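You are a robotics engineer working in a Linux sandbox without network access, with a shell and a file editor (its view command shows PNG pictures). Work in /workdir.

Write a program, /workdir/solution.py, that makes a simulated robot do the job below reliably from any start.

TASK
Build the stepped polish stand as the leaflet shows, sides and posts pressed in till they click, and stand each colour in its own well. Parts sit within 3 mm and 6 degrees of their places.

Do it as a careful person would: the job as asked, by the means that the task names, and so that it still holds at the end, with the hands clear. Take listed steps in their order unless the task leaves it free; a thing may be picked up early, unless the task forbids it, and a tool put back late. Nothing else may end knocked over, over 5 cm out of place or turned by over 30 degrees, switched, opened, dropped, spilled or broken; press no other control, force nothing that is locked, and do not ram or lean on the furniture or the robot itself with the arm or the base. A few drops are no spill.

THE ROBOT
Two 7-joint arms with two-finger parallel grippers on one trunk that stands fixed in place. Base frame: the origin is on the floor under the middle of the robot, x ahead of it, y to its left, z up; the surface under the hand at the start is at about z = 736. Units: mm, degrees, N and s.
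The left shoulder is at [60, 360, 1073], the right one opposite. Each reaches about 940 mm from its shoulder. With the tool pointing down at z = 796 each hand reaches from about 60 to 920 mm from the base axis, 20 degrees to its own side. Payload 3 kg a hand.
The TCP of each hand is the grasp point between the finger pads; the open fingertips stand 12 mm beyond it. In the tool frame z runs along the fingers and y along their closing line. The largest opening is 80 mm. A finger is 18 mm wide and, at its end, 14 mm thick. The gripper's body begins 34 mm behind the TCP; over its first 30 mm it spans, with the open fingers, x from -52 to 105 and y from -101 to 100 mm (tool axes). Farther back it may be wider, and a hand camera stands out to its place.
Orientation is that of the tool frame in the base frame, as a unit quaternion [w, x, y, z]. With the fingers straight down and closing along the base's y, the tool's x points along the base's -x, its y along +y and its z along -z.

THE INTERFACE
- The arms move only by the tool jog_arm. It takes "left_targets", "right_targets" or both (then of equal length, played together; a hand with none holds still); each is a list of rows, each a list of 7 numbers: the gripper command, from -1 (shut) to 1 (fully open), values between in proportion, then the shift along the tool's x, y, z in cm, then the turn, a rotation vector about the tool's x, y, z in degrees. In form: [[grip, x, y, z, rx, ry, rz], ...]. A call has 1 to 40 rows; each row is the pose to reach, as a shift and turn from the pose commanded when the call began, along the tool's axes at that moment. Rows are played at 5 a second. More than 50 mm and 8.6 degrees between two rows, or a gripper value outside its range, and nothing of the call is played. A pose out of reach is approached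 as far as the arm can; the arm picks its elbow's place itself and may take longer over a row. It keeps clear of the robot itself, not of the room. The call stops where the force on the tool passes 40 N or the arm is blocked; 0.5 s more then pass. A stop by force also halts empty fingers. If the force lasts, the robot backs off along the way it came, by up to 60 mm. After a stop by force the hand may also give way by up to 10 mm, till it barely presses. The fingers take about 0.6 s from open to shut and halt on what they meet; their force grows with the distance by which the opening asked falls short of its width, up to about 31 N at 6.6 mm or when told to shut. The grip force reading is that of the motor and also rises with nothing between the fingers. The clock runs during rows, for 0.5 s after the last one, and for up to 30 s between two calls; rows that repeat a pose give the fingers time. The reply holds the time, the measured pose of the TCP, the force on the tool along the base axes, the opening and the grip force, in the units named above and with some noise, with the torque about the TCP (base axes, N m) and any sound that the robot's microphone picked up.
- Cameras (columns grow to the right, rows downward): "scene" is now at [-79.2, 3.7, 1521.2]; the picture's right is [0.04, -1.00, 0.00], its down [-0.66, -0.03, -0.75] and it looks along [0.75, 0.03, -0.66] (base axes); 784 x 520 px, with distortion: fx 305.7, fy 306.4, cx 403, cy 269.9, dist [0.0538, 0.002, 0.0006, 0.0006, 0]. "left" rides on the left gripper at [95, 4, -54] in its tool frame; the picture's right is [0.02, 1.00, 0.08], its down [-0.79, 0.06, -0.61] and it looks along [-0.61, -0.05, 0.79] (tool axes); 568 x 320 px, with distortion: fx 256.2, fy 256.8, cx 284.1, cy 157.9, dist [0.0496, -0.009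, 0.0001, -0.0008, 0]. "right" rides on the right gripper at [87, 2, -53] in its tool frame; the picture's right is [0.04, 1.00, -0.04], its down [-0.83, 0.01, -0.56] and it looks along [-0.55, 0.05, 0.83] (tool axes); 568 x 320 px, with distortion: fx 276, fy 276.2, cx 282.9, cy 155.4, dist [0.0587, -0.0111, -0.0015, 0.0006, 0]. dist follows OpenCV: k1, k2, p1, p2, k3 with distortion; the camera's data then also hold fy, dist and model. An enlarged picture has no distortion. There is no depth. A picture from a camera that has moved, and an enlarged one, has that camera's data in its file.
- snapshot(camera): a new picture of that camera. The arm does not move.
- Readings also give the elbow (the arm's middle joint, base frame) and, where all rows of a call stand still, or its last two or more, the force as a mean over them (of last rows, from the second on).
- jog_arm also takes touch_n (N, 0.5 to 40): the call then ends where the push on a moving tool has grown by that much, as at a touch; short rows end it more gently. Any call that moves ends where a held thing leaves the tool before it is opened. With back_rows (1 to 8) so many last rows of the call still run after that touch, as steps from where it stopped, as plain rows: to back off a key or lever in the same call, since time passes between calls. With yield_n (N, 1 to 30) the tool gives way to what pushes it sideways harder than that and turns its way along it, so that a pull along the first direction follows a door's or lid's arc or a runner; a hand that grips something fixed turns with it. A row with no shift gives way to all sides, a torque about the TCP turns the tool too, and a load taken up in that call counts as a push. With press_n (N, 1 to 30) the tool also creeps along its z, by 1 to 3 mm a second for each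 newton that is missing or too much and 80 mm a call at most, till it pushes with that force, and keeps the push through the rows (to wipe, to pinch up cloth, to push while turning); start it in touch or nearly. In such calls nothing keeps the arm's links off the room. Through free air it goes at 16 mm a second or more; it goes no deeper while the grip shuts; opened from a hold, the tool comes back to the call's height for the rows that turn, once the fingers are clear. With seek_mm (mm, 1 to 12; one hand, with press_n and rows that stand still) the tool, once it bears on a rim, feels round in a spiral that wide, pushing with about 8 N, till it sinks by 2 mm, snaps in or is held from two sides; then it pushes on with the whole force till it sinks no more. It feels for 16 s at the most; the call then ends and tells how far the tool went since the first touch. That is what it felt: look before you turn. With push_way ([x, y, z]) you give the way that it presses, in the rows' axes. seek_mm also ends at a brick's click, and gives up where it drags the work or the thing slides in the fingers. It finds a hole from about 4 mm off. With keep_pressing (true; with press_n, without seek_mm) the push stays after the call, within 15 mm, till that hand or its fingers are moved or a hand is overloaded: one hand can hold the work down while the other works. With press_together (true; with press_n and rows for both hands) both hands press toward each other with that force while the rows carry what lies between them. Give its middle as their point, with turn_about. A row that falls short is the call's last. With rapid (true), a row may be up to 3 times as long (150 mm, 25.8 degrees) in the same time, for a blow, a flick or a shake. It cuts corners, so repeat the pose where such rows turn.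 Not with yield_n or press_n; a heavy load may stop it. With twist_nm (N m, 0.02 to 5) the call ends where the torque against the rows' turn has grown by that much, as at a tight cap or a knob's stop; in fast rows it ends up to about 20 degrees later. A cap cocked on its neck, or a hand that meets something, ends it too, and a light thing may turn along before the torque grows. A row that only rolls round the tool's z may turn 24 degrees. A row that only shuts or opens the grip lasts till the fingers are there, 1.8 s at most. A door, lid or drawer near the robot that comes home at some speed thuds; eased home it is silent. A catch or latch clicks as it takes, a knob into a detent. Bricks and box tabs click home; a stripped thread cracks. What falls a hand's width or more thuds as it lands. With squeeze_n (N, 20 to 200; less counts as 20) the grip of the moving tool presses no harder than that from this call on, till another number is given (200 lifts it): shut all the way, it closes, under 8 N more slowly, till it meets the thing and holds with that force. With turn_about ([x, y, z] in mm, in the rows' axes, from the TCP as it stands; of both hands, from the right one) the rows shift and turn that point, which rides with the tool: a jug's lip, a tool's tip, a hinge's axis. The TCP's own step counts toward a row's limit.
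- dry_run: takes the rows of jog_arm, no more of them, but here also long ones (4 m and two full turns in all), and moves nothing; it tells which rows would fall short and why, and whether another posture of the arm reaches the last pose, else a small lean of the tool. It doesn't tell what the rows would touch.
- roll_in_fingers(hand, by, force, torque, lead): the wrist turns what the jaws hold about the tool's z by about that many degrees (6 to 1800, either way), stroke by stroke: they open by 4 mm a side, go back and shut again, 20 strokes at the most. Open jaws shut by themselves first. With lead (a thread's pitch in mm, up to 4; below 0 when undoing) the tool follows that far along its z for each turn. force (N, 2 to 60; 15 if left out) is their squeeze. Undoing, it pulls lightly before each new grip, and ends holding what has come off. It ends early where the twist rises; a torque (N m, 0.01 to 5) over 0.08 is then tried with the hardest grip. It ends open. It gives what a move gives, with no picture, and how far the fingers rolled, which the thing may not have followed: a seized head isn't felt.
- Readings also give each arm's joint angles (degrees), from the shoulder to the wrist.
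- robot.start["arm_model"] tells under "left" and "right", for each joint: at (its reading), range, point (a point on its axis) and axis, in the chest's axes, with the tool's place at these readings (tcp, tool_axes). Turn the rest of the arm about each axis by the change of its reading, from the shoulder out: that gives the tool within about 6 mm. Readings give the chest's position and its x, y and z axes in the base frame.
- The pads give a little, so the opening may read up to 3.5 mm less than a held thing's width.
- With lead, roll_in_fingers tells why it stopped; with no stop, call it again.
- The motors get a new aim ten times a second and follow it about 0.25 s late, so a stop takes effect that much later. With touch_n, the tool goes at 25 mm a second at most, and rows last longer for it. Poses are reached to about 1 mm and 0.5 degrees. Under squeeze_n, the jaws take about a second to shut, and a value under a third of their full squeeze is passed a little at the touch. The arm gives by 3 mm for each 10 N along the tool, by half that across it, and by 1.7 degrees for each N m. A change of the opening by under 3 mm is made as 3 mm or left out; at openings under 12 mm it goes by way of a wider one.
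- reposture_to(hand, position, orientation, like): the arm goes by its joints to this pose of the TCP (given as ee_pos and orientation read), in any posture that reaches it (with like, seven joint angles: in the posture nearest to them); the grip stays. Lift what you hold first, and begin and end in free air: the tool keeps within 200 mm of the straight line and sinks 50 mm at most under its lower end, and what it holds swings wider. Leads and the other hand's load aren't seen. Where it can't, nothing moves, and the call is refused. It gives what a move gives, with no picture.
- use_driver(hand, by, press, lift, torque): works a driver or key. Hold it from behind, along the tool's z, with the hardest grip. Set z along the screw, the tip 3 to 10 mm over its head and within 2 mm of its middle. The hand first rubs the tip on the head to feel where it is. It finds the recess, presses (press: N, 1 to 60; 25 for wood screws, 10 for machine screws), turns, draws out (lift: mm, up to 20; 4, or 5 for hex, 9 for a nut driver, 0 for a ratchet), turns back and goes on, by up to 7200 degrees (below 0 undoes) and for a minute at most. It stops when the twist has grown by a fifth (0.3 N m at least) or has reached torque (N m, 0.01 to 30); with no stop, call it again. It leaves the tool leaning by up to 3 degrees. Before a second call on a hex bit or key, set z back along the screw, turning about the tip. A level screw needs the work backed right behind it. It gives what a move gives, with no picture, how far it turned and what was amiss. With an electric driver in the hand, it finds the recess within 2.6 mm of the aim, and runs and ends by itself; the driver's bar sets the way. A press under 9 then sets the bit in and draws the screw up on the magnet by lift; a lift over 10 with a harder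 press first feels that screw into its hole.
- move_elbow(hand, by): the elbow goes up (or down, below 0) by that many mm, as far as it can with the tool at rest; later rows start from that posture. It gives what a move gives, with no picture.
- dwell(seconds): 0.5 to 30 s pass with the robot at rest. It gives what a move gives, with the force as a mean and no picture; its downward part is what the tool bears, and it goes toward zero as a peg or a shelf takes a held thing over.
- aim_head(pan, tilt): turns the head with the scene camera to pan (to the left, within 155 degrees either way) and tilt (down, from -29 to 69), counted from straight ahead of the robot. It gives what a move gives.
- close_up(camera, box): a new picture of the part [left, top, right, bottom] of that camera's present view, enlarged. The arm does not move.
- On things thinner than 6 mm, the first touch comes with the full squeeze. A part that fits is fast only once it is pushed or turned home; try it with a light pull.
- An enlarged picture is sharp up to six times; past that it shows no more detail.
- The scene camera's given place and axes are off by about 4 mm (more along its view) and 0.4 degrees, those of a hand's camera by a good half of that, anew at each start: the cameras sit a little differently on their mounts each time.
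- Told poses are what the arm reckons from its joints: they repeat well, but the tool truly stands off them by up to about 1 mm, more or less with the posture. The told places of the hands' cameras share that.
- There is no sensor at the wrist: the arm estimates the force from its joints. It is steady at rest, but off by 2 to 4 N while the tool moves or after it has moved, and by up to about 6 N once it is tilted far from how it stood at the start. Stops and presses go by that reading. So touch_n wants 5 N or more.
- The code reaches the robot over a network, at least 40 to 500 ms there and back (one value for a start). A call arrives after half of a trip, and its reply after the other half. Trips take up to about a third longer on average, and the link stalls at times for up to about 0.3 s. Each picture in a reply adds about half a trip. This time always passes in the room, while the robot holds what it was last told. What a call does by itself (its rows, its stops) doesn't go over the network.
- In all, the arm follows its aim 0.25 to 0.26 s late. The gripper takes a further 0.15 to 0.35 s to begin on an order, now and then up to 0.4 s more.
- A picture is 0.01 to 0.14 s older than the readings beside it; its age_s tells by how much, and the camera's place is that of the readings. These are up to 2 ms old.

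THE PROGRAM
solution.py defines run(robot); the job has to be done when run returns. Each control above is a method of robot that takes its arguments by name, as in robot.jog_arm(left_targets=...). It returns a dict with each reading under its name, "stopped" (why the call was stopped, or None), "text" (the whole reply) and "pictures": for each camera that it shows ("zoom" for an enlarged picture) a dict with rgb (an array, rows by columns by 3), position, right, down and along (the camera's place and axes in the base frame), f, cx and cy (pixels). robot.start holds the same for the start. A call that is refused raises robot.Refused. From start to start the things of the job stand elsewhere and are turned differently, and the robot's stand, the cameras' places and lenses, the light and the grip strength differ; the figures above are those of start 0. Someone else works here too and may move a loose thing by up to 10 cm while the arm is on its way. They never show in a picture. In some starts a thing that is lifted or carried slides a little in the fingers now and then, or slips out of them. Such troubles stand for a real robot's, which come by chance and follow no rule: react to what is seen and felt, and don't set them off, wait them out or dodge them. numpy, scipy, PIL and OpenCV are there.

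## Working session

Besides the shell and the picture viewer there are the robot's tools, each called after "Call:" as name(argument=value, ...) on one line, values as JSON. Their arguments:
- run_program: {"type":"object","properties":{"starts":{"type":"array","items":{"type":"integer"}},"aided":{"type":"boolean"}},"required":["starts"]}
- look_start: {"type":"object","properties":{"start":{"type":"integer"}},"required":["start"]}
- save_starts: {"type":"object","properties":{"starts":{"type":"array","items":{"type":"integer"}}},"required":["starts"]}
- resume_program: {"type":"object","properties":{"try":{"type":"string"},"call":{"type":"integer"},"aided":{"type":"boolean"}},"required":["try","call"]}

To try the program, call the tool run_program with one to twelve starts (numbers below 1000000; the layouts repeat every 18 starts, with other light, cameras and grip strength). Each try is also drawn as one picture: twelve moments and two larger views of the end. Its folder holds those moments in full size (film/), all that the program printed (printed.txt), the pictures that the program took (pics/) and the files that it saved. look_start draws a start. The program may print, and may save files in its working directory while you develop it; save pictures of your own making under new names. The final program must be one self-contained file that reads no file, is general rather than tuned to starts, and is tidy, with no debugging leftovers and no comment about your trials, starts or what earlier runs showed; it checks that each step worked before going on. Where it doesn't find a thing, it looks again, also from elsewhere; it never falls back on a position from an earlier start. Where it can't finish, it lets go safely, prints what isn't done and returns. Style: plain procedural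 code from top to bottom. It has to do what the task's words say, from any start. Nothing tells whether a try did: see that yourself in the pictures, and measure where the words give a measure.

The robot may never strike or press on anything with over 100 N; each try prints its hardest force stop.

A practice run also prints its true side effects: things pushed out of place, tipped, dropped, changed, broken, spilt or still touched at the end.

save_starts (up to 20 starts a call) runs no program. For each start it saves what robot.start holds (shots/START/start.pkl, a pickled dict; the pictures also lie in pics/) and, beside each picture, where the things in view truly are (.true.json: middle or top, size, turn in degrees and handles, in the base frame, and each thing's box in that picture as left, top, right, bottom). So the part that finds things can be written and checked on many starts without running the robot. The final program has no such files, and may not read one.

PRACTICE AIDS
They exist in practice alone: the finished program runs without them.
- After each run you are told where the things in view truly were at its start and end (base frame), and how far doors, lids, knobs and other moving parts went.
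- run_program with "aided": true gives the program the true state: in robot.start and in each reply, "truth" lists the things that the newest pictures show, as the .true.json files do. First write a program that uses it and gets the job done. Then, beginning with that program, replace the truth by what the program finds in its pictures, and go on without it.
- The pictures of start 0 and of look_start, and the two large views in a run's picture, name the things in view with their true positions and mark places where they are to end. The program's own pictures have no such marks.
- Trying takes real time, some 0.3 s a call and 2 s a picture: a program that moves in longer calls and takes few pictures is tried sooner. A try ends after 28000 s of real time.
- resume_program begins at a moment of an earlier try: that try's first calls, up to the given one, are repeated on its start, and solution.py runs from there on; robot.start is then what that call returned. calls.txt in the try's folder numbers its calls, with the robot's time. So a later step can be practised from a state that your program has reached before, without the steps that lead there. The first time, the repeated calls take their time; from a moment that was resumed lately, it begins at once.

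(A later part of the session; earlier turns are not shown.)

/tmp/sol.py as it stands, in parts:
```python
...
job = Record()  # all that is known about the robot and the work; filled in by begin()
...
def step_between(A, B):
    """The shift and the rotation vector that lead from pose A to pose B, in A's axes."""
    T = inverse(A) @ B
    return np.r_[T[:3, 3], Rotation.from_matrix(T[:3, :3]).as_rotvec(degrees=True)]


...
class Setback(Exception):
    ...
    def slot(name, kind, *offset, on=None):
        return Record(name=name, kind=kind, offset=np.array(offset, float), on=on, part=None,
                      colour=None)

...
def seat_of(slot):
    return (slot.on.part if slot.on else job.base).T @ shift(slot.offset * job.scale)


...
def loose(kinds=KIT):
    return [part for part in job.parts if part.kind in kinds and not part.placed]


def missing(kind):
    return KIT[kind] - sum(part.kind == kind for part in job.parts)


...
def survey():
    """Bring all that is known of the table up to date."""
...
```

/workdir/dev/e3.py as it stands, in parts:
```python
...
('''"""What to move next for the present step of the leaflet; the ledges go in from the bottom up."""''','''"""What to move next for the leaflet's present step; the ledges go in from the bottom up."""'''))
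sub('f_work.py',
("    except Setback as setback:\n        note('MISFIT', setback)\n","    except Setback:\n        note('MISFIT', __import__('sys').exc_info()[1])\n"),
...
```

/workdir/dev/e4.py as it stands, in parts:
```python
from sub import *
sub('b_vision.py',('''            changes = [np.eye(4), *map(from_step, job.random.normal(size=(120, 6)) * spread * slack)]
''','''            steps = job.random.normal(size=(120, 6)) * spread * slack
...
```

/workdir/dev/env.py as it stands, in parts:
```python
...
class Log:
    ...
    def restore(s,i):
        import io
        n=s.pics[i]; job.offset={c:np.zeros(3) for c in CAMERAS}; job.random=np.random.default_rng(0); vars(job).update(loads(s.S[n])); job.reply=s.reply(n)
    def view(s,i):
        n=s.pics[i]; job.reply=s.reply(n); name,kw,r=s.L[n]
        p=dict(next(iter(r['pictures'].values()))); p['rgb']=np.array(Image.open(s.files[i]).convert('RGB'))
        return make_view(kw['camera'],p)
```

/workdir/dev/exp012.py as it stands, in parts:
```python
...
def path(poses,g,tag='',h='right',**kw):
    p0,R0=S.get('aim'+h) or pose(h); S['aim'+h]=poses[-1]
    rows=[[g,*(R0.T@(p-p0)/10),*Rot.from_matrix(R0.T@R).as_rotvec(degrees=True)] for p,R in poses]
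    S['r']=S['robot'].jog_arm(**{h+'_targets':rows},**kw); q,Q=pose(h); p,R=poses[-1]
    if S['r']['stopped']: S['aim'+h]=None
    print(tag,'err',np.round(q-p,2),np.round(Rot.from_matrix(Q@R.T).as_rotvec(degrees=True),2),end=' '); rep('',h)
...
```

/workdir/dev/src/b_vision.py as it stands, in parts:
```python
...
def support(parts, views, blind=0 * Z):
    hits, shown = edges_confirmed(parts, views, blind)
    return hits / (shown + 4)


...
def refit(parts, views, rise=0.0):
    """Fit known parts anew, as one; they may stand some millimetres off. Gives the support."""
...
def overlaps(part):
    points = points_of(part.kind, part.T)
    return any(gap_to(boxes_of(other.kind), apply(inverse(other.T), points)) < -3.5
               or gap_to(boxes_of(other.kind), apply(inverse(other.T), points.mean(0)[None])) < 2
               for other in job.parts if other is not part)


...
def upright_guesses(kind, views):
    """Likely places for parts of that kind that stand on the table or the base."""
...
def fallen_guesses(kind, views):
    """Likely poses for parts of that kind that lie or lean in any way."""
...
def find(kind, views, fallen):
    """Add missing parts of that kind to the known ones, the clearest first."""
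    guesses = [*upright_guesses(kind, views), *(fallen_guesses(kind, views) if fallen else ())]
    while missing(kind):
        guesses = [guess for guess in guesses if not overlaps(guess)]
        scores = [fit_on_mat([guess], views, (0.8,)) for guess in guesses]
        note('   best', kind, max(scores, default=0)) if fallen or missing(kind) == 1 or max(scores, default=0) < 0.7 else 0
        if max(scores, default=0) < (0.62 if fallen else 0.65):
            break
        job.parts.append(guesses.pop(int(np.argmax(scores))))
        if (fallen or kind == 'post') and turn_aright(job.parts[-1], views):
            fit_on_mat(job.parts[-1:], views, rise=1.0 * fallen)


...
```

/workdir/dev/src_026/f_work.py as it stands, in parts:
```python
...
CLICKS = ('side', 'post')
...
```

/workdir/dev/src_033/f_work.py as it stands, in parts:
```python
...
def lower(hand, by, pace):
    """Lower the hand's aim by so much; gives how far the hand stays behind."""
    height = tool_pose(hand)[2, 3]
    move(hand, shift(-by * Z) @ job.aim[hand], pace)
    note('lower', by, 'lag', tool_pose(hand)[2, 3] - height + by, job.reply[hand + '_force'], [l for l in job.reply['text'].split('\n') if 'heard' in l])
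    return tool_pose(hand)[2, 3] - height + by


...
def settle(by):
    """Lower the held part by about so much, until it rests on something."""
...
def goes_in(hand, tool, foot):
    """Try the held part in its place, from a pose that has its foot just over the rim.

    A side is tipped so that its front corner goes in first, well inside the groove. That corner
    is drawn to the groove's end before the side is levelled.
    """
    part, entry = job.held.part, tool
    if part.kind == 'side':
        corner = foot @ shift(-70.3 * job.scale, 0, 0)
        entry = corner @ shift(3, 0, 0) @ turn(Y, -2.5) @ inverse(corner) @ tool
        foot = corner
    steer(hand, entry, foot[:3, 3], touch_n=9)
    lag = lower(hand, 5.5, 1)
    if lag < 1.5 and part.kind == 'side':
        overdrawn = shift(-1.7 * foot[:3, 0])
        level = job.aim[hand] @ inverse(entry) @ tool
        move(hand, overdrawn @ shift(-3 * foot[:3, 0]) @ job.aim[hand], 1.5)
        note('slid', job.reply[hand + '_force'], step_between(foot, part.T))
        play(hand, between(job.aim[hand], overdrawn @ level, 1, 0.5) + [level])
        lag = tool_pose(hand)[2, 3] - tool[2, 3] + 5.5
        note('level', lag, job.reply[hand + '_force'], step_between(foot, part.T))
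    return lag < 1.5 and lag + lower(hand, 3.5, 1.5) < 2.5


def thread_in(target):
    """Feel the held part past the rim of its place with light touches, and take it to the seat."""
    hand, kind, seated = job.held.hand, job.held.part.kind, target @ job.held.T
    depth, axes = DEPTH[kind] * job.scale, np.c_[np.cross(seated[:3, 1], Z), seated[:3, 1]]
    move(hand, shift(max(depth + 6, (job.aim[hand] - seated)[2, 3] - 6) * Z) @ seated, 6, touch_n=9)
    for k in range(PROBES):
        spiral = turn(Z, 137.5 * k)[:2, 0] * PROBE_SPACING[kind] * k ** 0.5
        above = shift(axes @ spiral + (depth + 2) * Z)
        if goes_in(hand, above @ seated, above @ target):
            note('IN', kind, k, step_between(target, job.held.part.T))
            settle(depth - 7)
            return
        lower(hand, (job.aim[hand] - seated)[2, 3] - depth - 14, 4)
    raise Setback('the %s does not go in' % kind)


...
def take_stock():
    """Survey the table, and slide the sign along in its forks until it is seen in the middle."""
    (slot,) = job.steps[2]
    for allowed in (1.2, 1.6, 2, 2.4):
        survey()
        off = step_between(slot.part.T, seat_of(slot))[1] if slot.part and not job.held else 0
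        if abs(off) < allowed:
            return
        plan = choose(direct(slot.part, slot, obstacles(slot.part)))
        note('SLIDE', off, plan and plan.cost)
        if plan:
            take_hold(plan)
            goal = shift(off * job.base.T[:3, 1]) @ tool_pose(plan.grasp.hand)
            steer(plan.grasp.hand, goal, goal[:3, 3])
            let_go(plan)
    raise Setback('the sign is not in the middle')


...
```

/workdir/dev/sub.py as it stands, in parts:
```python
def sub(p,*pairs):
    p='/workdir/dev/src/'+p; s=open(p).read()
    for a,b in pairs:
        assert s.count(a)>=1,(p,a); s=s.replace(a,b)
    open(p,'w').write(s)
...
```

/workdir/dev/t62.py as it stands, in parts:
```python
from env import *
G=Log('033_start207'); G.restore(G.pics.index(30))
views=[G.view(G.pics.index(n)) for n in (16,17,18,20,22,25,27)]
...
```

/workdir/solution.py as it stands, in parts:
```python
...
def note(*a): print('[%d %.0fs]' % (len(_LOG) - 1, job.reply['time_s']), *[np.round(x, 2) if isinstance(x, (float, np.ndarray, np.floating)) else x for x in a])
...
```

```bash
cd /workdir/dev; cat src/e_plan.py
```

```text
# ---------------------------------------------------------------- planning a transfer

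DEPTH = {'side': 12, 'post': 12, 'sign': 16.5, 'ledge': 12, 'bottle': 10}  # from rim to seat
GIVE = {'side': 2.5, 'post': 4, 'sign': 4}  # half the angle by which a part can turn in its holder
LIFT = 26  # takes a part out of its holder
WITHDRAWN = shift(0, 0, -120)  # takes a hand clear of the other one


def grasp_choices(kind, tilt):
    """Where the fingers can close on a part, with the tool so much tilted about their line.

    Each is the TCP's place, the tool's yaw, the width held, the room that the open fingers
    need beside it, how poor a hold it is, and whether the part can be seated that way.
    """
    s, (sin, cos) = job.scale, (np.sin(np.radians(tilt)), np.cos(np.radians(tilt)))
    tips = 12 * cos + 9 * abs(sin)  # how far the fingers reach below the TCP
    if kind == 'side':
        return ([((0, 0, z * s), yaw, 9 * s, 8, cost, abs(tilt) <= 35)
                 for z, cost in ((41, 0), (47, 0.5), (52, 1)) for yaw in (0, 180)]
                + [((47 * s, y * np.sign(tilt * yaw), 79 * s), yaw, 47 * s, 6, 0.5 + y / 3, False)
                   for y in (0, 9)[:1 + (abs(tilt) >= 35)] for yaw in (90, -90)])
    if kind == 'post':
        return [((0, 0, z * s), yaw, 16 * s, 12, 0, abs(tilt) <= 40)
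                for z in (158, 135) for yaw in (0, 90)]
    if kind == 'sign':
        spots = [(0, 36), (-99, 50), (99, 50)] + [(y, 46) for y in range(-90, 91, 30)]
        return [((0, y * s, z * s), yaw, 5 * s, 20, abs(y) / 50 + (z > 36) / 2,
                 abs(tilt) <= 40 and abs(y) <= 90) for y, z in spots for yaw in (90, 270)]
    if kind == 'bottle':
        return [((0, 0, CAP_TOP * s - depth), 0, 17 * s, 6, cost + max(0, tilt) / 25, True)
                for depth, cost in ((13, 0), (6, 2.5))]
    across = [((0, y * s, tips + 1.5), 90, 44 * s, 8, abs(y) / 40, True)
              for y in (0, -30, 30, -60, 60, -102, 102)]
    web = 42 * s - 2 * np.sqrt((15.5 * s) ** 2 - 81)  # with a finger in each of two wells
    in_wells = (8 * sin, 0, WELL_FLOOR * s + tips + 0.7), 0, web, 9, 1 + abs(tilt) / 15, True
    return across + [in_wells] if abs(tilt) <= 20 else across


def grasps_of(kind):
    """All the grasps that leave room between the part and the hand's body."""
    own, found = points_of(kind, np.eye(4)), []
    for hand, tilt in itertools.product(HANDS, range(-60, 61, 10 if kind == 'bottle' else 5)):
        for point, yaw, width, margin, cost, seats in grasp_choices(kind, tilt):
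            T = shift(point) @ turn(Z, yaw) @ turn(Y, 180 + tilt)
            foot = inverse(T @ job.mount[hand])[:3, 3]
            seats = seats and (kind != 'post' or abs(foot[1] / foot[2]) < 0.48)
            if gap_to(hand_boxes(hand, width)[BODY], apply(inverse(T), own)) > 3:
                found.append(Record(hand=hand, T=T, width=width, opening=width + margin,
                                    cost=cost + (tilt / 45) ** 2, seats=seats, pinch=False))
    return found


def pinch_sites(kind, T):
    """Where the fingers may close on a part at any pose: a point, the closing line, the width."""
    if kind == 'side':
        return ([((47, 0, 74), X, 47), ((-64, 0, 13), Z, 26), ((-17, 0, 28), Z, 56)]
                + [((x, 0, z), Y, 9) for x, z in ((-58, 14), (0, 14), (58, 14), (58, 74))])
    if kind == 'post':
        return [((0, 0, z), across, 16) for z in range(15, 160, 20) for across in (X, Y)]
    if kind == 'sign':
        return [((0, y, z), across, width) for y in range(-90, 91, 30)
                for z, across, width in ((27, Z, 54), (10, X, 5), (44, X, 5))]
    if kind == 'ledge':
        return [((x, y, 7), across, width) for y in (-102, -84, -42, 0, 42, 84, 102)
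                for x, across, width in ((0, X, 44), (-10, Z, 14), (10, Z, 14))]
    level = unit(np.cross(Z, T[2, :3]) + 0.01 * X)
    return [((0, 0, 12), level, 28.5), ((0, 0, 25), level, 28.5), ((0, 0, 38), Z, CAP_TOP)]


def pinch_gives(kind, across):
    """Turns that the closing fingers may give a part, so that the hand can come at a slant."""
    rolls = (0, -16, 16) if kind in ('bottle', 'post') and not across[2] else [0]
    swivels = (0, -25, 25) if kind == 'bottle' and not across[2] else [0]
    return [(roll, swivel) for roll in rolls for swivel in swivels]


def pinches(kind, T, slanting=False):
    """Grasps from above for a part at that pose; the fingertips stay over its underside."""
    own, up, found = points_of(kind, np.eye(4)), T[2, :3], []
    sites = [(np.array(point) * job.scale, across, width * job.scale, roll, swivel)
             for point, across, width in pinch_sites(kind, T) if abs(across @ up) < 0.7
             for roll, swivel in pinch_gives(kind, across)[:None if slanting else 1]]
    for (point, across, width, roll, swivel), facing in itertools.product(sites, (1, -1)):
        if width > 40 and width * abs(across @ up) < 19:  # the pads are long enough to stay level
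            across = unit(across - (across @ up) * up)
        give = shift(point) @ turn(up, swivel) @ turn(Z, roll) @ shift(-point)
        across = give[:3, :3] @ across
        opening = min(80, width + 6 + 0.45 * abs(swivel) + 0.25 * abs(roll) * (kind == 'post'))
        down, upright_pose = unit((across @ up) * across - up), shift(point)
        upright_pose[:3, :3] = np.c_[facing * np.cross(across, down), facing * across, down]
        underside = (own[abs((own - point) @ upright_pose[:3, 0]) < 10] @ up).min()
        for tilt in range(-50, 51, 10):
            pose = upright_pose @ turn(Y, tilt)
            tips = apply(pose, grid((-9, 9), (-opening / 2 - 14, opening / 2 + 14), [12]))
            lift = max(0, underside + 0.7 - (tips @ up).min()) / -(down @ up)
            pose = shift(2.5 * up - lift * down) @ pose  # the last of the way is gone by touch
            hold = ((tips - point) @ down).max() - lift  # how far the tips pass the closing line
            cost = ((tilt / 40) ** 2 + np.linalg.norm(point - own.mean(0)) / 70 + 2 * np.exp(-hold)
                    + abs(roll) / 10 + abs(swivel) / 10 + 2 * (width > 60))
            found += [Record(hand=hand, T=inverse(give) @ pose, give=give, width=width,
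                             opening=opening, cost=cost, seats=False, pinch=True)
                      for hand in HANDS if hold > -1
                      and gap_to(hand_boxes(hand, opening), apply(inverse(pose), own)) > 1]
    return found


def view_barred(grasp, T, cloud):
    """Whether something stands between the hand's camera and the part it holds at that pose."""
    eye = (T @ grasp.T @ job.mount[grasp.hand])[:3, 3] + 20 * Z
    sight = T[:3, 3] + 40 * Z - eye
    shares = np.clip((cloud - eye) @ sight / (sight @ sight), 0, 0.75)
    return (((cloud - eye - shares[:, None] * sight) ** 2).sum(1) < 100).any()


def spins_of(kind, grasp, taking, stands):
    """Turns that leave a part as it is or that the closing fingers give it, with their costs."""
    if grasp.pinch and (taking or not stands):
        return [(grasp.give if taking else np.eye(4), 0)]
    axis = Z if kind == 'post' else np.cross(grasp.T[:3, 1], Z)
    pivot = shift(grasp.T[:3, 3] * (grasp.width > 20))  # along its rails the foot slides freely
    gives = range(-2, 3) if taking and kind in GIVE else [0]
    return [(turn(Z, 360 * k / SYMMETRY[kind]) @ pivot @ turn(axis, give * GIVE.get(kind, 0))
             @ inverse(pivot), 1.2 * abs(give)) for k in range(SYMMETRY[kind]) for give in gives]


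def holds_at(kind, T, cloud, grasps, taking=False):
    """For each of the grasps, the two easiest ways to hold a part at that pose."""
    table, ground = {}, points_of(kind, T)[:, 2].min() - job.floor - 0.5
    for grasp in grasps:
        ways, fingers = [], hand_boxes(grasp.hand, grasp.opening)[FINGERS]
        for spin, cost in spins_of(kind, grasp, taking, T[2, 2] > 0.99):
            tool = T @ spin @ grasp.T
            cost += strain(grasp.hand, tool) if headroom(fingers, tool) > ground else np.inf
            room = cost < np.inf and clearance(grasp.hand, tool, grasp.opening, cloud)
            if room > 1:
                cost += grasp.cost / 2 + 5 / room + 2 * view_barred(grasp, T @ spin, cloud)
                cost += taking and sum(6 * np.exp(-abs((tool - tried) / (2, 2, 2, 40)).max())
                                       for tried in job.tried)
                opening = grasp.opening + np.clip(room - 3, 0, 3)
                ways.append(Record(cost=cost, spin=spin, opening=opening))
        if ways:
            table[grasp] = sorted(ways, key=lambda way: way.cost)[:2]
    return table


def ways_to_take(part, cloud, anyhow=False):
    if job.held:
        return {job.held: [Record(cost=0)]}
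    grasps = job.grasps[part.kind] + (pinches(part.kind, part.T, True) if anyhow else [])
    return holds_at(part.kind, part.T, cloud, grasps, True)


def ways_to_seat(slot, cloud, grasps):
    return holds_at(slot.kind, seat_of(slot), cloud, [grasp for grasp in grasps if grasp.seats])


def easiest(table, count=10):
    return sorted(table, key=lambda grasp: table[grasp][0].cost)[:count]


def transfers(part, takes, target, puts, slot=None, heir=None, extra=0.0):
    """The transfers of a part whose grasp suits both ends; they may fill a slot or another hand."""
    return [Record(part=part, grasp=grasp, take=take, put=put, slot=slot, heir=heir, target=target,
                   cost=take.cost + put.cost + extra)
            for grasp in takes if grasp in puts for take in takes[grasp] for put in puts[grasp]]


def direct(part, slot, cloud):
    takes = ways_to_take(part, cloud)
    return transfers(part, takes, seat_of(slot), ways_to_seat(slot, cloud, takes), slot)


def resting_places(kind, cloud, rest=None):
    """Free, level places near the robot: on the base, or on the mat in front of the holders.

    The part stands upright there, unless another rest is given.
    """
    rest, span = (np.eye(4), 360 // SYMMETRY[kind]) if rest is None else (rest, 360)
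    places = []
    for y, x, yaw in itertools.product((0, -45, 45, -90, 90, -160, 160, -240, 240),
                                       (-150, -130, -62, -20), range(0, span, 30)):
        T = shift(x * job.scale, y * job.scale, 0) @ turn(Z, yaw) @ rest
        xs, ys, _ = points_of(kind, T).T / job.scale
        if max(-xs.min(), abs(ys).max()) < 88 and xs.max() < 60:
            T = job.base.T @ shift(BASE_TOP * job.scale * Z) @ T
        elif -164 < xs.min() and xs.max() < 20:
            T = job.mat @ T
        else:
            continue
        beside = cloud[cloud[:, 2] > points_of(kind, T)[:, 2].min() + 2]
        if gap_to(boxes_of(kind), apply(inverse(T), beside)) > 7:
            places.append(T)
    return places


def detours(part, slot, later):
    """Transfers of a part to a place from which it can be seated among the later obstacles."""
    cloud, found = obstacles(part), []
    takes, seats = ways_to_take(part, cloud), ways_to_seat(slot, later, job.grasps[part.kind])
    for count in (10, 100) if takes and seats else ():
        for T in resting_places(part.kind, later):
            puts = holds_at(part.kind, T, cloud, easiest(takes, count))
            retakes = puts and holds_at(part.kind, T, later, easiest(seats, count))
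            if retakes:
                onward = min(plan.cost for plan in transfers(part, retakes, None, seats))
                found += transfers(part, takes, T, puts, extra=onward)
        if len(found) > 20:
            break
    return found


def set_downs(part):
    """Transfers of a part to any place beside the base where it can stand."""
    cloud = obstacles(part)
    takes = ways_to_take(part, cloud)
    return [plan for T in resting_places(part.kind, cloud) if not on_base(part.kind, T)
            for plan in transfers(part, takes, T, holds_at(part.kind, T, cloud, easiest(takes)))]


def lay_downs(part):
    """Transfers of a fallen part to a place where it lies flat, with more room round it."""
    kind, cloud, own = part.kind, obstacles(part), points_of(part.kind, np.eye(4))
    up = unit((part.T[2, :3] + 1e-6) * (np.ptp(own, axis=0) < 1.2 * np.ptp(own, axis=0).min()))
    rest = turn(unit(up + Z + 1e-6 * X), 180) @ shift(-own.mean(0))
    rest = shift(-apply(rest, own)[:, 2].min() * Z) @ rest
    places = [(min(130, gap_to(boxes_of(kind), apply(inverse(T), cloud))), T)
              for T in [part.T] + resting_places(kind, cloud, rest)]
    least, takes = 0 if job.held else places[0][0] + 15, ways_to_take(part, cloud, True)
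    return [plan for room, T in sorted(places[1:], key=lambda place: -place[0])[:30] if room > least
            for plan in transfers(part, takes, T, holds_at(kind, T, cloud, easiest(takes)),
                                  extra=-room / 20)]


def clearings(part):
    """Transfers that take away one of the neighbours that bar the way to a part."""
    neighbours = [other for other in loose() if other is not part and upright(other)]
    takes, groups = ways_to_take(part, obstacles(part, *neighbours), True), []
    for grasp in easiest(takes, 40):
        hand = grasp.hand, part.T @ takes[grasp][0].spin @ grasp.T, grasp.opening
        wanted = min(5, clearance(*hand, obstacles(*job.parts)))
        groups.append([other for other in neighbours
                       if clearance(*hand, points_of(other.kind, other.T)) < wanted])
    boxes, fewest = boxes_of(part.kind), min(filter(None, groups), key=len, default=[])
    return [plan for other in fewest for plan in set_downs(other)
            if gap_to(boxes, points_of(other.kind, inverse(part.T) @ plan.target)) > 110]


def room_between(giver, taker, spin):
    """The least room between two hands at one part, while the one comes and the other goes."""
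    T = inverse(spin @ taker.T) @ giver.T
    boxes, room = hand_boxes(taker.hand, taker.opening + 4), AMPLE
    for way in (0, 25, -25, 50, -50, 80, -80):
        if room > 5:
            moved = shift(0, 0, way) @ T if way > 0 else T @ shift(0, 0, way)
            room = min(room, gap_to(boxes, apply(moved, giver.points)))
    return room


def meetings(tools):
    """Poses in mid-air for a part that both tools hold, each from above and from its own side."""
    left, right = (apply(tools[hand], -207 * Z) for hand in HANDS)
    middle, leftward = (tools['left'] + tools['right'])[:3, 3] / 2, unit(left - right)
    ahead, frame = np.cross(leftward, left - middle), shift(middle)
    if np.linalg.norm(left - right) < 270 or np.linalg.norm(ahead) < 60:
        return []
    frame[:3, :3] = np.c_[unit(ahead), leftward, np.cross(unit(ahead), leftward)]
    return [shift(on_mat(-140, 0, z)) @ turn(Z, job.pan + yaw) @ turn(Y, -lean) @ inverse(frame)
            for z in (170, 230) for yaw in (0, -30, 30) for lean in (0, 20)]


def grasp_pairs(kind, givers, takers):
    """Grasps of the two hands that can hold a part together, with their costs, the best first."""
    pairs, yaws = [], range(0, 360, max(90, 360 // SYMMETRY[kind]))
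    for giver in easiest(givers, 30):
        boxes = hand_boxes(giver.hand, giver.opening + 4)
        giver.points = np.vstack([skin(*box, 15) for box in boxes])
        others = [taker for taker in easiest(takers, None) if taker.hand != giver.hand]
        for taker, yaw in itertools.product(others[:120], yaws):
            room = room_between(giver, taker, turn(Z, yaw))
            if room > 5:
                heir = Record(**dict(vars(taker), T=turn(Z, yaw) @ taker.T))
                pairs.append((takers[taker][0].cost + 12 / room, giver, heir))
    return sorted(pairs, key=lambda pair: pair[0] + givers[pair[1]][0].cost)


def hand_overs(part, slots):
    """Transfers of a part, however it lies, into a good hold of the other hand."""
    kind, cloud, found = part.kind, obstacles(part), []
    takes = ways_to_take(part, cloud, True)
    grasps = job.grasps[kind] + pinches(kind, np.eye(4))
    takers = {g: [Record(cost=5 + g.cost)] for g in grasps if -0.3 < g.T[2, 0] < 0.7}
    for slot in slots:
        takers.update(ways_to_seat(slot, cloud, job.grasps[kind]))
    for cost, giver, heir in grasp_pairs(kind, takes, takers):
        for T in meetings({g.hand: g.T for g in (giver, heir)}):
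            effort = sum(strain(g.hand, T @ g.T) for g in (giver, heir))
            rooms = (clearance(g.hand, T @ g.T, g.opening, cloud, (kind, inverse(g.T)))
                     for g in (giver, heir))
            if effort < 4 and all(room > 20 for room in rooms):
                put = Record(cost=cost + effort, spin=np.eye(4), opening=giver.opening + 4)
                found += transfers(part, takes, T, {giver: [put]}, heir=heir)
        if len(found) >= 300:
            break
    return found


def standoff(hand, T, opening, cloud, own):
    """The shift that takes the open hand from a grasp straight out into the clear; or None."""
    both, back, best = np.vstack([cloud, own]), -T[:3, 2], (0.5, None)
    for way in (back, unit(back + Z), Z, unit(back * (1, 1, 0.4))):
        way = unit(way - (way @ T[:3, 1]) * T[:3, 1])
        for distance in (40, 55, 75):
            out = shift(distance * way) @ T
            if spare_reach(hand, out) > 3 and clearance(hand, out, opening, own) > 12:
                rooms = [clearance(hand, P, opening, both) for P in between(T, out, 5, 5)]
                merit = min(rooms) * (1 + min(rooms[-1], 12) / 12)
                if merit > 1.15 * best[0]:
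                    best = merit, shift(distance * way)
                break
    return best[1]


def hover_over(kind, target, tool):
    """Where the tool holds a part, over its place and a little aside, while both are looked at."""
    inward = tool[:3, 1] * np.sign(tool[:3, 1] @ (job.base.T - target)[:3, 3])
    aside = {'side': 22 * inward, 'post': 22 * inward, 'sign': -12 * target[:3, 0],
             'ledge': -5 * target[:3, 0], 'bottle': 0}[kind]
    return shift((DEPTH[kind] + SAG + 2) * Z + aside) @ tool


def workable(plan):
    """Complete a transfer with its ways in and out; False if the hand can't go all the way."""
    part, grasp, hand = plan.part, plan.grasp, plan.grasp.hand
    cloud, last = obstacles(part), plan.target @ plan.put.spin @ grasp.T
    hover = hover_over(part.kind, plan.target, last)
    first = lifted = job.aim[hand]
    if gap_to(boxes_of(part.kind), apply(inverse(plan.target), obstacles(part, *stand()))) < 0:
        return False
    if not job.held:
        first = part.T @ plan.take.spin @ grasp.T
        lifted = shift(LIFT * Z) @ first
    if any(spare_reach(hand, T) < 2 or clearance(hand, T, grasp.width, cloud) < 0.5
           for T in between(first, lifted, 9, 5) + between(last, hover, 8, 5)):
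        return False
    plan.way_out = standoff(hand, last, plan.put.opening, cloud, points_of(part.kind, plan.target))
    come = [[]]
    if not job.held:
        plan.way_in = standoff(hand, first, plan.take.opening, cloud, points_of(part.kind, part.T))
        come = plan.way_in is not None and route(hand, job.aim[hand], plan.way_in @ first,
                                                 plan.take.opening, obstacles())
    if plan.way_out is None or not come:
        return False
    carry = route(hand, lifted, hover, grasp.width, cloud, (part.kind, inverse(grasp.T)))
    if not carry:
        return False
    park(OTHER[hand])
    if plan.heir:
        other, met = OTHER[hand], plan.target @ plan.heir.T
        if not in_reach(other, swing(other, job.aim[other], met @ WITHDRAWN) + [met]):
            return False
    legs = come + [[first, lifted]] + carry + [[last, plan.way_out @ last]]
    return in_reach(hand, sum(legs, []))


def choose(plans):
    plans = sorted(plans, key=lambda plan: plan.cost)
    return next((plan for plan in plans[:20] + plans[20:260:6] if workable(plan)), None)


def on_base(kind, T):
    footprint = points_of(kind, inverse(job.base.T) @ T)[:, :2]
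    return (abs(footprint) < boxes_of('base')[0, 1, :2]).all(1).any()


def rescues(part, slots):
    """Lists of transfers that bring a part within the fingers' usual reach again."""
    yield hand_overs(part, slots)
    if not upright(part):
        yield lay_downs(part)
    if not job.held:
        yield clearings(part)


def options(slots):
    """Lists of transfers that help to fill one of the places, the most direct first."""
    wanted = {slot: parts_for(slot) for slot in slots}
    urgent = [part for part in loose() if on_base(part.kind, part.T)
              or part.kind == slots[0].kind == 'bottle' and part.colour is None]
    for part in [job.held.part] if job.held else urgent:
        own = [slot for slot in slots if part in wanted[slot]]
        for search, slot in itertools.product((direct, detours), own):
            yield search(part, slot, obstacles(part))
        yield set_downs(part)
        yield from rescues(part, own)
    if job.held:
        return
    sides, posts, (sign,) = job.steps[:3]
    for part in parts_for(sign) if len(stand()) == 1 else ():
        frame = [points_of(slot.kind, seat_of(slot)) for slot in sides + posts]
        later = np.vstack([obstacles(part)] + frame)  # once they stand, they may bar the way to it
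        if not any(plan.cost < 6 for plan in direct(part, sign, later)):
            yield detours(part, sign, later)
    for search, slot in itertools.product((direct, detours), slots):
        yield [plan for part in wanted[slot] for plan in search(part, slot, obstacles(part))]
    for part in loose():
        own = [slot for slot in slots if part in wanted[slot]]
        if own:
            yield from rescues(part, own)


def next_transfer():
    """What to move next for the leaflet's present step; the ledges go in from the bottom up."""
    slots = empty(next(filter(empty, job.steps)))
    for plans in options(slots[:1] if slots[0].kind == 'ledge' else slots):
        plan = choose(plans)
        if plan:
            return plan
    raise Setback('no way was found to fetch the ' + slots[0].name)
```

```bash
cd /workdir/dev; cat env.py; cat t65.py; cat build.py; cat debug.py | head -60
```

```text
import sys,pickle,time; sys.path.insert(0,'/workdir/dev')
from build import source
open('/tmp/sol.py','w').write(source())
exec(compile(source(),'/tmp/sol.py','exec'),globals())
from mont import mont
np.set_printoptions(precision=2,suppress=True,linewidth=200)
def note(*a): print(*[np.round(x,2) if isinstance(x,(float,np.ndarray,np.floating)) else x for x in a])
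import io
class _U(pickle.Unpickler):
    def find_class(s,m,n): return Record if n=='SimpleNamespace' else super().find_class(m,n)
def loads(b): return _U(io.BytesIO(b)).load()
def load(f): return loads(open(f,'rb').read())
def draw(view,parts=None,k=1):
    im=cv2.resize(np.clip(view.rgb,0,255).astype(np.uint8),None,fx=k,fy=k,interpolation=cv2.INTER_CUBIC)
    for p in parts or job.parts:
        pts,ac,off,px=measure(p,view,.8); ok=abs(np.nan_to_num(off,nan=9))<np.hypot(.8*px,.4)
        for u,o in zip(project(view,pts),ok): cv2.circle(im,tuple(int(v) for v in np.rint(((u+.5)*k-.5)*8)),10,(0,255,0) if o else (0,80,255),-1,cv2.LINE_AA,3)
    return im
def xya(T): return np.r_[T[:3,3],bearing(T[:3,0])]
import glob
from PIL import Image
class Log:
    "a logged run: Log(dir).view(i) gives the view of the i-th picture call"
    def __init__(s,d):
        d='/workdir/runs/'+d; s.L,s.S=load(d+'/log.pkl'); s.files=[f for f in sorted(glob.glob(d+'/pics/*.png')) if '/000_' not in f]
        s.pics=[i for i,l in enumerate(s.L) if i and l[2].get('pictures')]; s.d=d
        s.files.sort(key=lambda f:int(f.split('/')[-1].split('_')[0]))
        s.start=s.L[0][2]; s.Refused=Exception
    def reply(s,n): return next(l[2] for l in s.L[n::-1] if 'left_ee_pos' in l[2])
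    def restore(s,i):
        import io
        n=s.pics[i]; job.offset={c:np.zeros(3) for c in CAMERAS}; job.random=np.random.default_rng(0); vars(job).update(loads(s.S[n])); job.reply=s.reply(n)
    def view(s,i):
        n=s.pics[i]; job.reply=s.reply(n); name,kw,r=s.L[n]
        p=dict(next(iter(r['pictures'].values()))); p['rgb']=np.array(Image.open(s.files[i]).convert('RGB'))
        return make_view(kw['camera'],p)
import re,glob,numpy as np
np.set_printoptions(precision=1,suppress=True,linewidth=200)
R={}
for d in sorted(glob.glob('/workdir/runs/028_*')+glob.glob('/workdir/runs/033_*')):
    lines=open(d+'/printed.txt').read().split('\n')
    lag={int(m[1]):(float(m[2]),float(m[3])) for l in lines for m in [re.match(r'\[(\d+) .*lower (\S+) lag (\S+)',l)] if m}
    for l in lines:
        m=re.match(r'\[(\d+) .* IN (\w+) (\d+)',l)
        if m:
            n=int(m[1]); z=[float(x.split('[')[-1].split()[2]) for x in lines if x.startswith('[%d '%n) and re.search(r'(probe|IN \w+) \d+ \[',x)][0]; k=n+1
            while lag[k][0]>0: z+=lag[k][1]-lag[k][0]; k+=1
            R.setdefault(m[2],[]).append((z,lag.get(n-1,(0,0))[1]+lag[n][1]))
for k,r in R.items(): r=np.sort(r,0); print(k,len(r),'rest',r[0,0].round(1),np.median(r[:,0]).round(1),r[-5:,0],'lag',r[-5:,1])
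import glob,sys,pickle,base64,zlib
def source(): return ''.join(open(f).read() for f in sorted(glob.glob('/workdir/dev/src/*.py')))
if __name__=='__main__':
    s=source()
    if 'debug' not in sys.argv: s=''.join(l for l in s.splitlines(True) if not (l.strip().startswith('note(') or l.rstrip().endswith('#D')))
    for a in sys.argv[1:]:
        if a.startswith('state='):
            d,n=a[6:].split(':'); L,S=pickle.load(open(f'/workdir/runs/{d}/log.pkl','rb')); k=max(k for k in S if k<=int(n))
            s+=f'''

def restore_state(robot):
    import pickle, base64, zlib, io
    class U(pickle.Unpickler):
        def find_class(s, m, n): return Record if n == 'SimpleNamespace' else super().find_class(m, n)
    vars(job).update(U(io.BytesIO(zlib.decompress(base64.b64decode({base64.b64encode(zlib.compress(S[k]))!r})))).load())
    job.robot = robot; job.reply = robot.dwell(seconds=0.5); job.aim = {{h: tool_pose(h) for h in HANDS}}
    job.grasps = {{kind: grasps_of(kind) for kind in KIT}}
'''
        else: s+='\n\n'+open(f'/workdir/dev/{a}.py').read()
    open('/workdir/solution.py','w').write(s); print(len(s.split('\n')),'lines')
import pickle, time as _time, traceback
np.set_printoptions(precision=2, suppress=True, linewidth=200)
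import types
Record.__reduce__ = lambda s: (types.SimpleNamespace, (), vars(s))
_LOG = []; _SNAP = {}
class _Spy:
    def __init__(s, robot): s._r = robot; s.start = robot.start; s.Refused = robot.Refused; s._keep('start', {}, robot.start)
    def _keep(s, name, kw, r):
        r = dict(r); r['pictures'] = {c: {k: v for k, v in p.items() if k != 'rgb'} for c, p in r.get('pictures', {}).items()}
        _LOG.append((name, kw, r))
    def __getattr__(s, name):
        def call(**kw):
            if name in ('snapshot', 'close_up'): _snap()
            r = getattr(s._r, name)(**kw); s._keep(name, kw, r); return r
        return call
def _snap():
    _SNAP[len(_LOG)] = pickle.dumps({k: (Record(**dict(vars(v), rgb=None, image=None, edge_distance=None)) if k == 'wide' else v) for k, v in vars(job).items() if k not in ('robot', 'reply', 'grasps')})
def note(*a): print('[%d %.0fs]' % (len(_LOG) - 1, job.reply['time_s']), *[np.round(x, 2) if isinstance(x, (float, np.ndarray, np.floating)) else x for x in a])
_run = run
def run(robot):
    t = _time.process_time()
    try: _run(_Spy(robot))
    except Exception: print(traceback.format_exc())
    finally:
        pickle.dump((_LOG, _SNAP), open('log.pkl', 'wb')); print('cpu', round(_time.process_time() - t)); print(' ' * 3000)
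```

```bash
cd /workdir/dev; export OMP_NUM_THREADS=1; cat > /tmp/p1.py <<'E'
import sys; sys.path.insert(0,'/workdir/dev')
from sub import *
sub('b_vision.py',('''    guesses = [*upright_guesses(kind, views), *(fallen_guesses(kind, views) if fallen else ())]
    while missing(kind):
        guesses = [guess for guess in guesses if not overlaps(guess)]
''','''    guesses = sorted(upright_guesses(kind, views), key=lambda guess: -support([guess], views))
    for guess in guesses[:4 * missing(kind)] if kind == 'post' else ():
        if support([guess], views) < 0.7:  # one of its long edges is easily taken for another
            refit([guess], views)
    guesses += fallen_guesses(kind, views) if fallen else ()
    while missing(kind):
        guesses = [guess for guess in guesses if not overlaps(guess)]
'''))
E
python3 /tmp/p1.py; cat > t66.py <<'E'
from env import *
G=Log('033_start207'); G.restore(G.pics.index(30))
views=[G.view(G.pics.index(n)) for n in (16,17,18,20,22,25,27)]
job.parts=[p for p in job.parts if p.kind!='post']
t=time.time(); find('post',views,False); print(time.time()-t)
for p in job.parts:
    if p.kind=='post': print(step_between(job.mat,p.T).round(1),support([p],views))
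E
python3 t66.py
```

```text
   aright post [127.06  63.56  62.03  71.56]
   best post 0.72
   aright post [99.05 57.55 73.04 48.05]
22.601704120635986
[ 103.3 -326.4   -0.    -0.    -0.     2.7] 0.8022257849982962
[  39.5 -350.4    0.    -0.    -0.    -1.9] 0.7192608757395789
```

```bash
cd /workdir/dev; export OMP_NUM_THREADS=1; python3 t65.py; grep -n -B14 -A12 "IN ledge" ../runs/033_start211/printed.txt | cut -c1-150 | grep -v steer | sed -n 1,200p | grep -n -E "lower|IN|SETBACK|after|PLAN" | head -60
```

```text
side 40 rest 0.2 1.2 [2.  2.1 2.1 2.2 2.3] lag [0.9 0.9 0.9 1.  1.4]
post 40 rest 0.4 1.2 [2.  2.3 2.4 2.5 2.9] lag [0.5 0.6 0.6 0.7 0.9]
sign 20 rest -1.0 -0.2 [0.3 0.3 0.3 0.4 1.2] lag [0.5 0.7 0.7 0.8 0.9]
ledge 61 rest -0.7 0.2 [0.8 0.8 0.8 1.2 4.8] lag [0.7 0.8 1.  1.  2. ]
bottle 228 rest -0.9 -0.2 [0.5 0.5 0.5 0.6 1.3] lag [0.9 1.  1.  1.1 1.3]
2:149-[214 412s] lower 5.5 lag 1.6 [0.3, -1.0, 3.7] []
3:150-[215 414s] lower -18.26 lag -1.16 [0.2, 0.4, -2.8] []
4:154-[220 419s] lower 5.5 lag 2.5 [-3.1, 0.4, 6.8] []
5:155-[221 420s] lower -18.27 lag -2.17 [-1.0, 0.1, -1.5] []
6:158-[224 424s] lower 5.5 lag 1.3 [-0.9, 0.6, 4.9] []
7:159-[225 425s] lower 3.5 lag 0.7 [1.9, 0.0, 6.5] []
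8:160:[225 425s] IN ledge 2 [ 0.32  0.83  6.99  0.34  0.3  -0.24]
9:161-[226 426s] lower 3.5 lag 1.4 [-0.5, 0.9, 8.4] []
10:162-[227 427s] lower 3.5 lag 3.4 [-3.4, 3.2, 14.8] []
11:163-[228 428s] lower -4.2 lag -4.1 [-0.6, 1.1, 8.5] []
13:165-[231 433s] after 0.44 [ 0.32  0.05  0.67  0.25 -0.01  0.55] left bottom ledge
14:166-[231 433s] SETBACK the bottom ledge does not look seated
17:169-[236 439s] after 0.96 [ 0.39 -0.67  0.02  0.02 -0.72 -0.01] scene sign
18:170-[236 439s] after 0.49 [ 0.25  0.45  0.22 -0.11  0.09  0.02] scene bottom ledge
20:172-[238 447s] after 0.45 [-0.18  0.35  0.13  0.24  0.01 -0.02] right bottom ledge
23:186-[273 540s] after 0.95 [ 0.64 -0.66  0.07  0.02 -0.72 -0.08] scene sign
24:187-[274 540s] PLAN bottom ledge right cost 3.62 at [ 0.    0.   16.39] tilt 30.0 w 42.47 None
30:197-[289 599s] lower 5.5 lag 0.0 [0.0, -4.7, 0.6] []
31:198-[290 600s] lower 3.5 lag -0.3 [0.9, -5.1, 1.9] []
32:199:[290 600s] IN ledge 0 [-0.32  0.34  4.08  0.19 -0.09  0.02]
33:200-[291 601s] lower 3.5 lag -0.2 [1.7, -3.8, 2.2] []
34:201-[292 602s] lower 3.5 lag 2.9 [-0.9, -6.2, 8.1] []
35:202-[293 603s] lower -2.3 lag -2.3 [1.9, -4.7, 2.3] []
37:204-[296 606s] after 0.97 [ 0.08  0.16 -0.09  0.08 -0.02 -0.01] right bottom ledge
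38:205-[298 612s] PLAN middle ledge left cost 3.02 at [-1.39  0.   17.94] tilt -10.0 w 16.64 None
44:214-[311 635s] lower 5.5 lag 0.1 [-0.4, -0.5, 1.8] []
45:215-[312 636s] lower 3.5 lag 0.0 [0.4, -0.2, 1.5] []
46:216:[312 636s] IN ledge 0 [-0.26  0.01  5.01 -0.24 -0.07 -0.03]
47:217-[313 637s] lower 3.5 lag -0.4 [-2.0, 1.3, 3.5] []
48:218-[314 638s] lower 3.5 lag 2.8 [-0.9, 1.0, 6.8] []
49:219-[315 639s] lower -2.2 lag -2.2 [0.0, 0.4, 4.2] []
51:221-[318 642s] after 0.94 [ 0.05  0.27  0.02 -0.03  0.08 -0.06] left middle ledge
52:222-[319 642s] PLAN top ledge left cost 6.16 at [-2.74  0.   18.92] tilt -20.0 w 16.64 None
58:233-[334 668s] lower 5.5 lag -0.7 [-1.3, -0.2, 1.2] []
59:234-[335 669s] lower 3.5 lag 0.9 [-0.6, 0.1, 1.8] []
60:235:[335 669s] IN ledge 0 [ 0.03 -0.03  4.23  0.21  0.03 -0.02]
61:236-[336 670s] lower 3.5 lag 0.1 [-0.6, -0.8, 2.3] []
62:237-[337 671s] lower 3.5 lag 3.5 [-1.7, 0.4, 6.9] []
63:238-[338 672s] lower -3.0 lag -3.0 [-0.4, -0.2, 3.7] []
65:240-[341 676s] after 0.97 [-0.01  0.22 -0.04  0.02  0.11  0.08] left top ledge
66:241-[343 682s] PLAN bottle 1 of the top ledge right cost 1.42 at [ 0.    0.   60.36] tilt -30.0 w 16.41 None
```

```bash
cd /workdir/dev; export OMP_NUM_THREADS=1; cat > /tmp/p2.py <<'E'
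import sys; sys.path.insert(0,'/workdir/dev')
from sub import *
sub('f_work.py',('''    return lag < 1.5 and lag + lower(hand, 3.5, 1.5) < 2.5
''','''    return lag < 1.5 and lag + lower(hand, 3.5, 1.5) < 2.5
'''),('''            settle(depth - 7)
            return
        lower(''','''            settle(depth - 7)
            if kind in CLICKS or (job.held.part.T - target)[2, 3] < 2.8:
                return
        lower('''),
('''    for allowed in (1.2, 1.6, 2, 2.4):
        survey()
        off = step_between(slot.part.T, seat_of(slot))[1] if slot.part and not job.held else 0
        if abs(off) < allowed:
''','''    for allowed in (1.2, 1.6, 2, 2.4):
        survey()
        off = step_between(slot.part.T, seat_of(slot))[1] if slot.part and not job.held else 0
        if abs(off) < (allowed if loose(['ledge']) else max(allowed, 1.8)):
'''))
E
python3 /tmp/p2.py; grep -h "SLIDE" ../runs/0{28,33}_*/printed.txt | cut -c1-80; for d in ../runs/033_*; do grep "scene sign" $d/printed.txt | tail -1 | cut -c1-100; done; ls ../runs/033_start209
```

```text
[213 409s] SLIDE 1.49 0.94
[476 816s] SLIDE 1.32 1.42
[577 1039s] after 0.96 [ 0.39 -0.88  0.03  0.04 -0.71 -0.  ] scene sign
[565 937s] after 0.87 [ 0.37 -0.1   0.12  0.08 -0.72 -0.03] scene sign
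[636 1051s] after 0.96 [ 0.41  0.19  0.01  0.03 -0.66 -0.1 ] scene sign
[616 1140s] after 0.95 [ 0.61 -0.02  0.07 -0.03 -0.69  0.03] scene sign
[606 1052s] after 0.95 [ 0.38 -1.04 -0.05 -0.1  -0.79  0.06] scene sign
[583 1024s] after 0.95 [ 0.44 -0.52  0.03  0.1  -0.66 -0.04] scene sign
[697 1409s] after 0.92 [ 0.45 -0.64  0.01 -0.11 -0.66  0.03] scene sign
[697 1143s] after 0.95 [ 0.38  0.43 -0.01  0.   -0.75  0.04] scene sign
[644 1153s] after 0.96 [ 0.58 -0.76  0.06  0.02 -0.7  -0.02] scene sign
[659 1075s] after 0.85 [ 0.35 -0.22 -0.05  0.07 -0.74  0.03] scene sign
[606 1074s] after 0.96 [ 0.7   0.9   0.12  0.1  -0.75 -0.05] scene sign
[611 1028s] after 0.95 [ 0.49  0.23  0.02  0.08 -0.68 -0.08] scene sign
calls.txt
film
film.png
log.pkl
pics
printed.txt
solution.py
```

```bash
cd /workdir/dev; export OMP_NUM_THREADS=1; cat > /tmp/p3.py <<'E'
import sys; sys.path.insert(0,'/workdir/dev')
from sub import *
sub('f_work.py',('''(1.2, 1.6, 2, 2.4)''','''(1.5, 1.8, 2.1, 2.4)'''),('''(allowed if loose(['ledge']) else max(allowed, 1.8))''','allowed'))
E
python3 /tmp/p3.py; python3 build.py; python3 lint.py; grep -c "note(" ../solution.py; awk 'length>100' ../solution.py; grep -n "#D" ../solution.py; python3 -c "
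import importlib.util,sys
s=importlib.util.spec_from_file_location('s','/workdir/solution.py'); m=importlib.util.module_from_spec(s); s.loader.exec_module(m); print(m.run)"; python3 -m pyflakes ../solution.py 2>&1 | head; cp -r src src_034
```

```text
2204 lines
unused set()
0
<function run at 0x7f0f567049a0>
python3.13: No module named pyflakes
```

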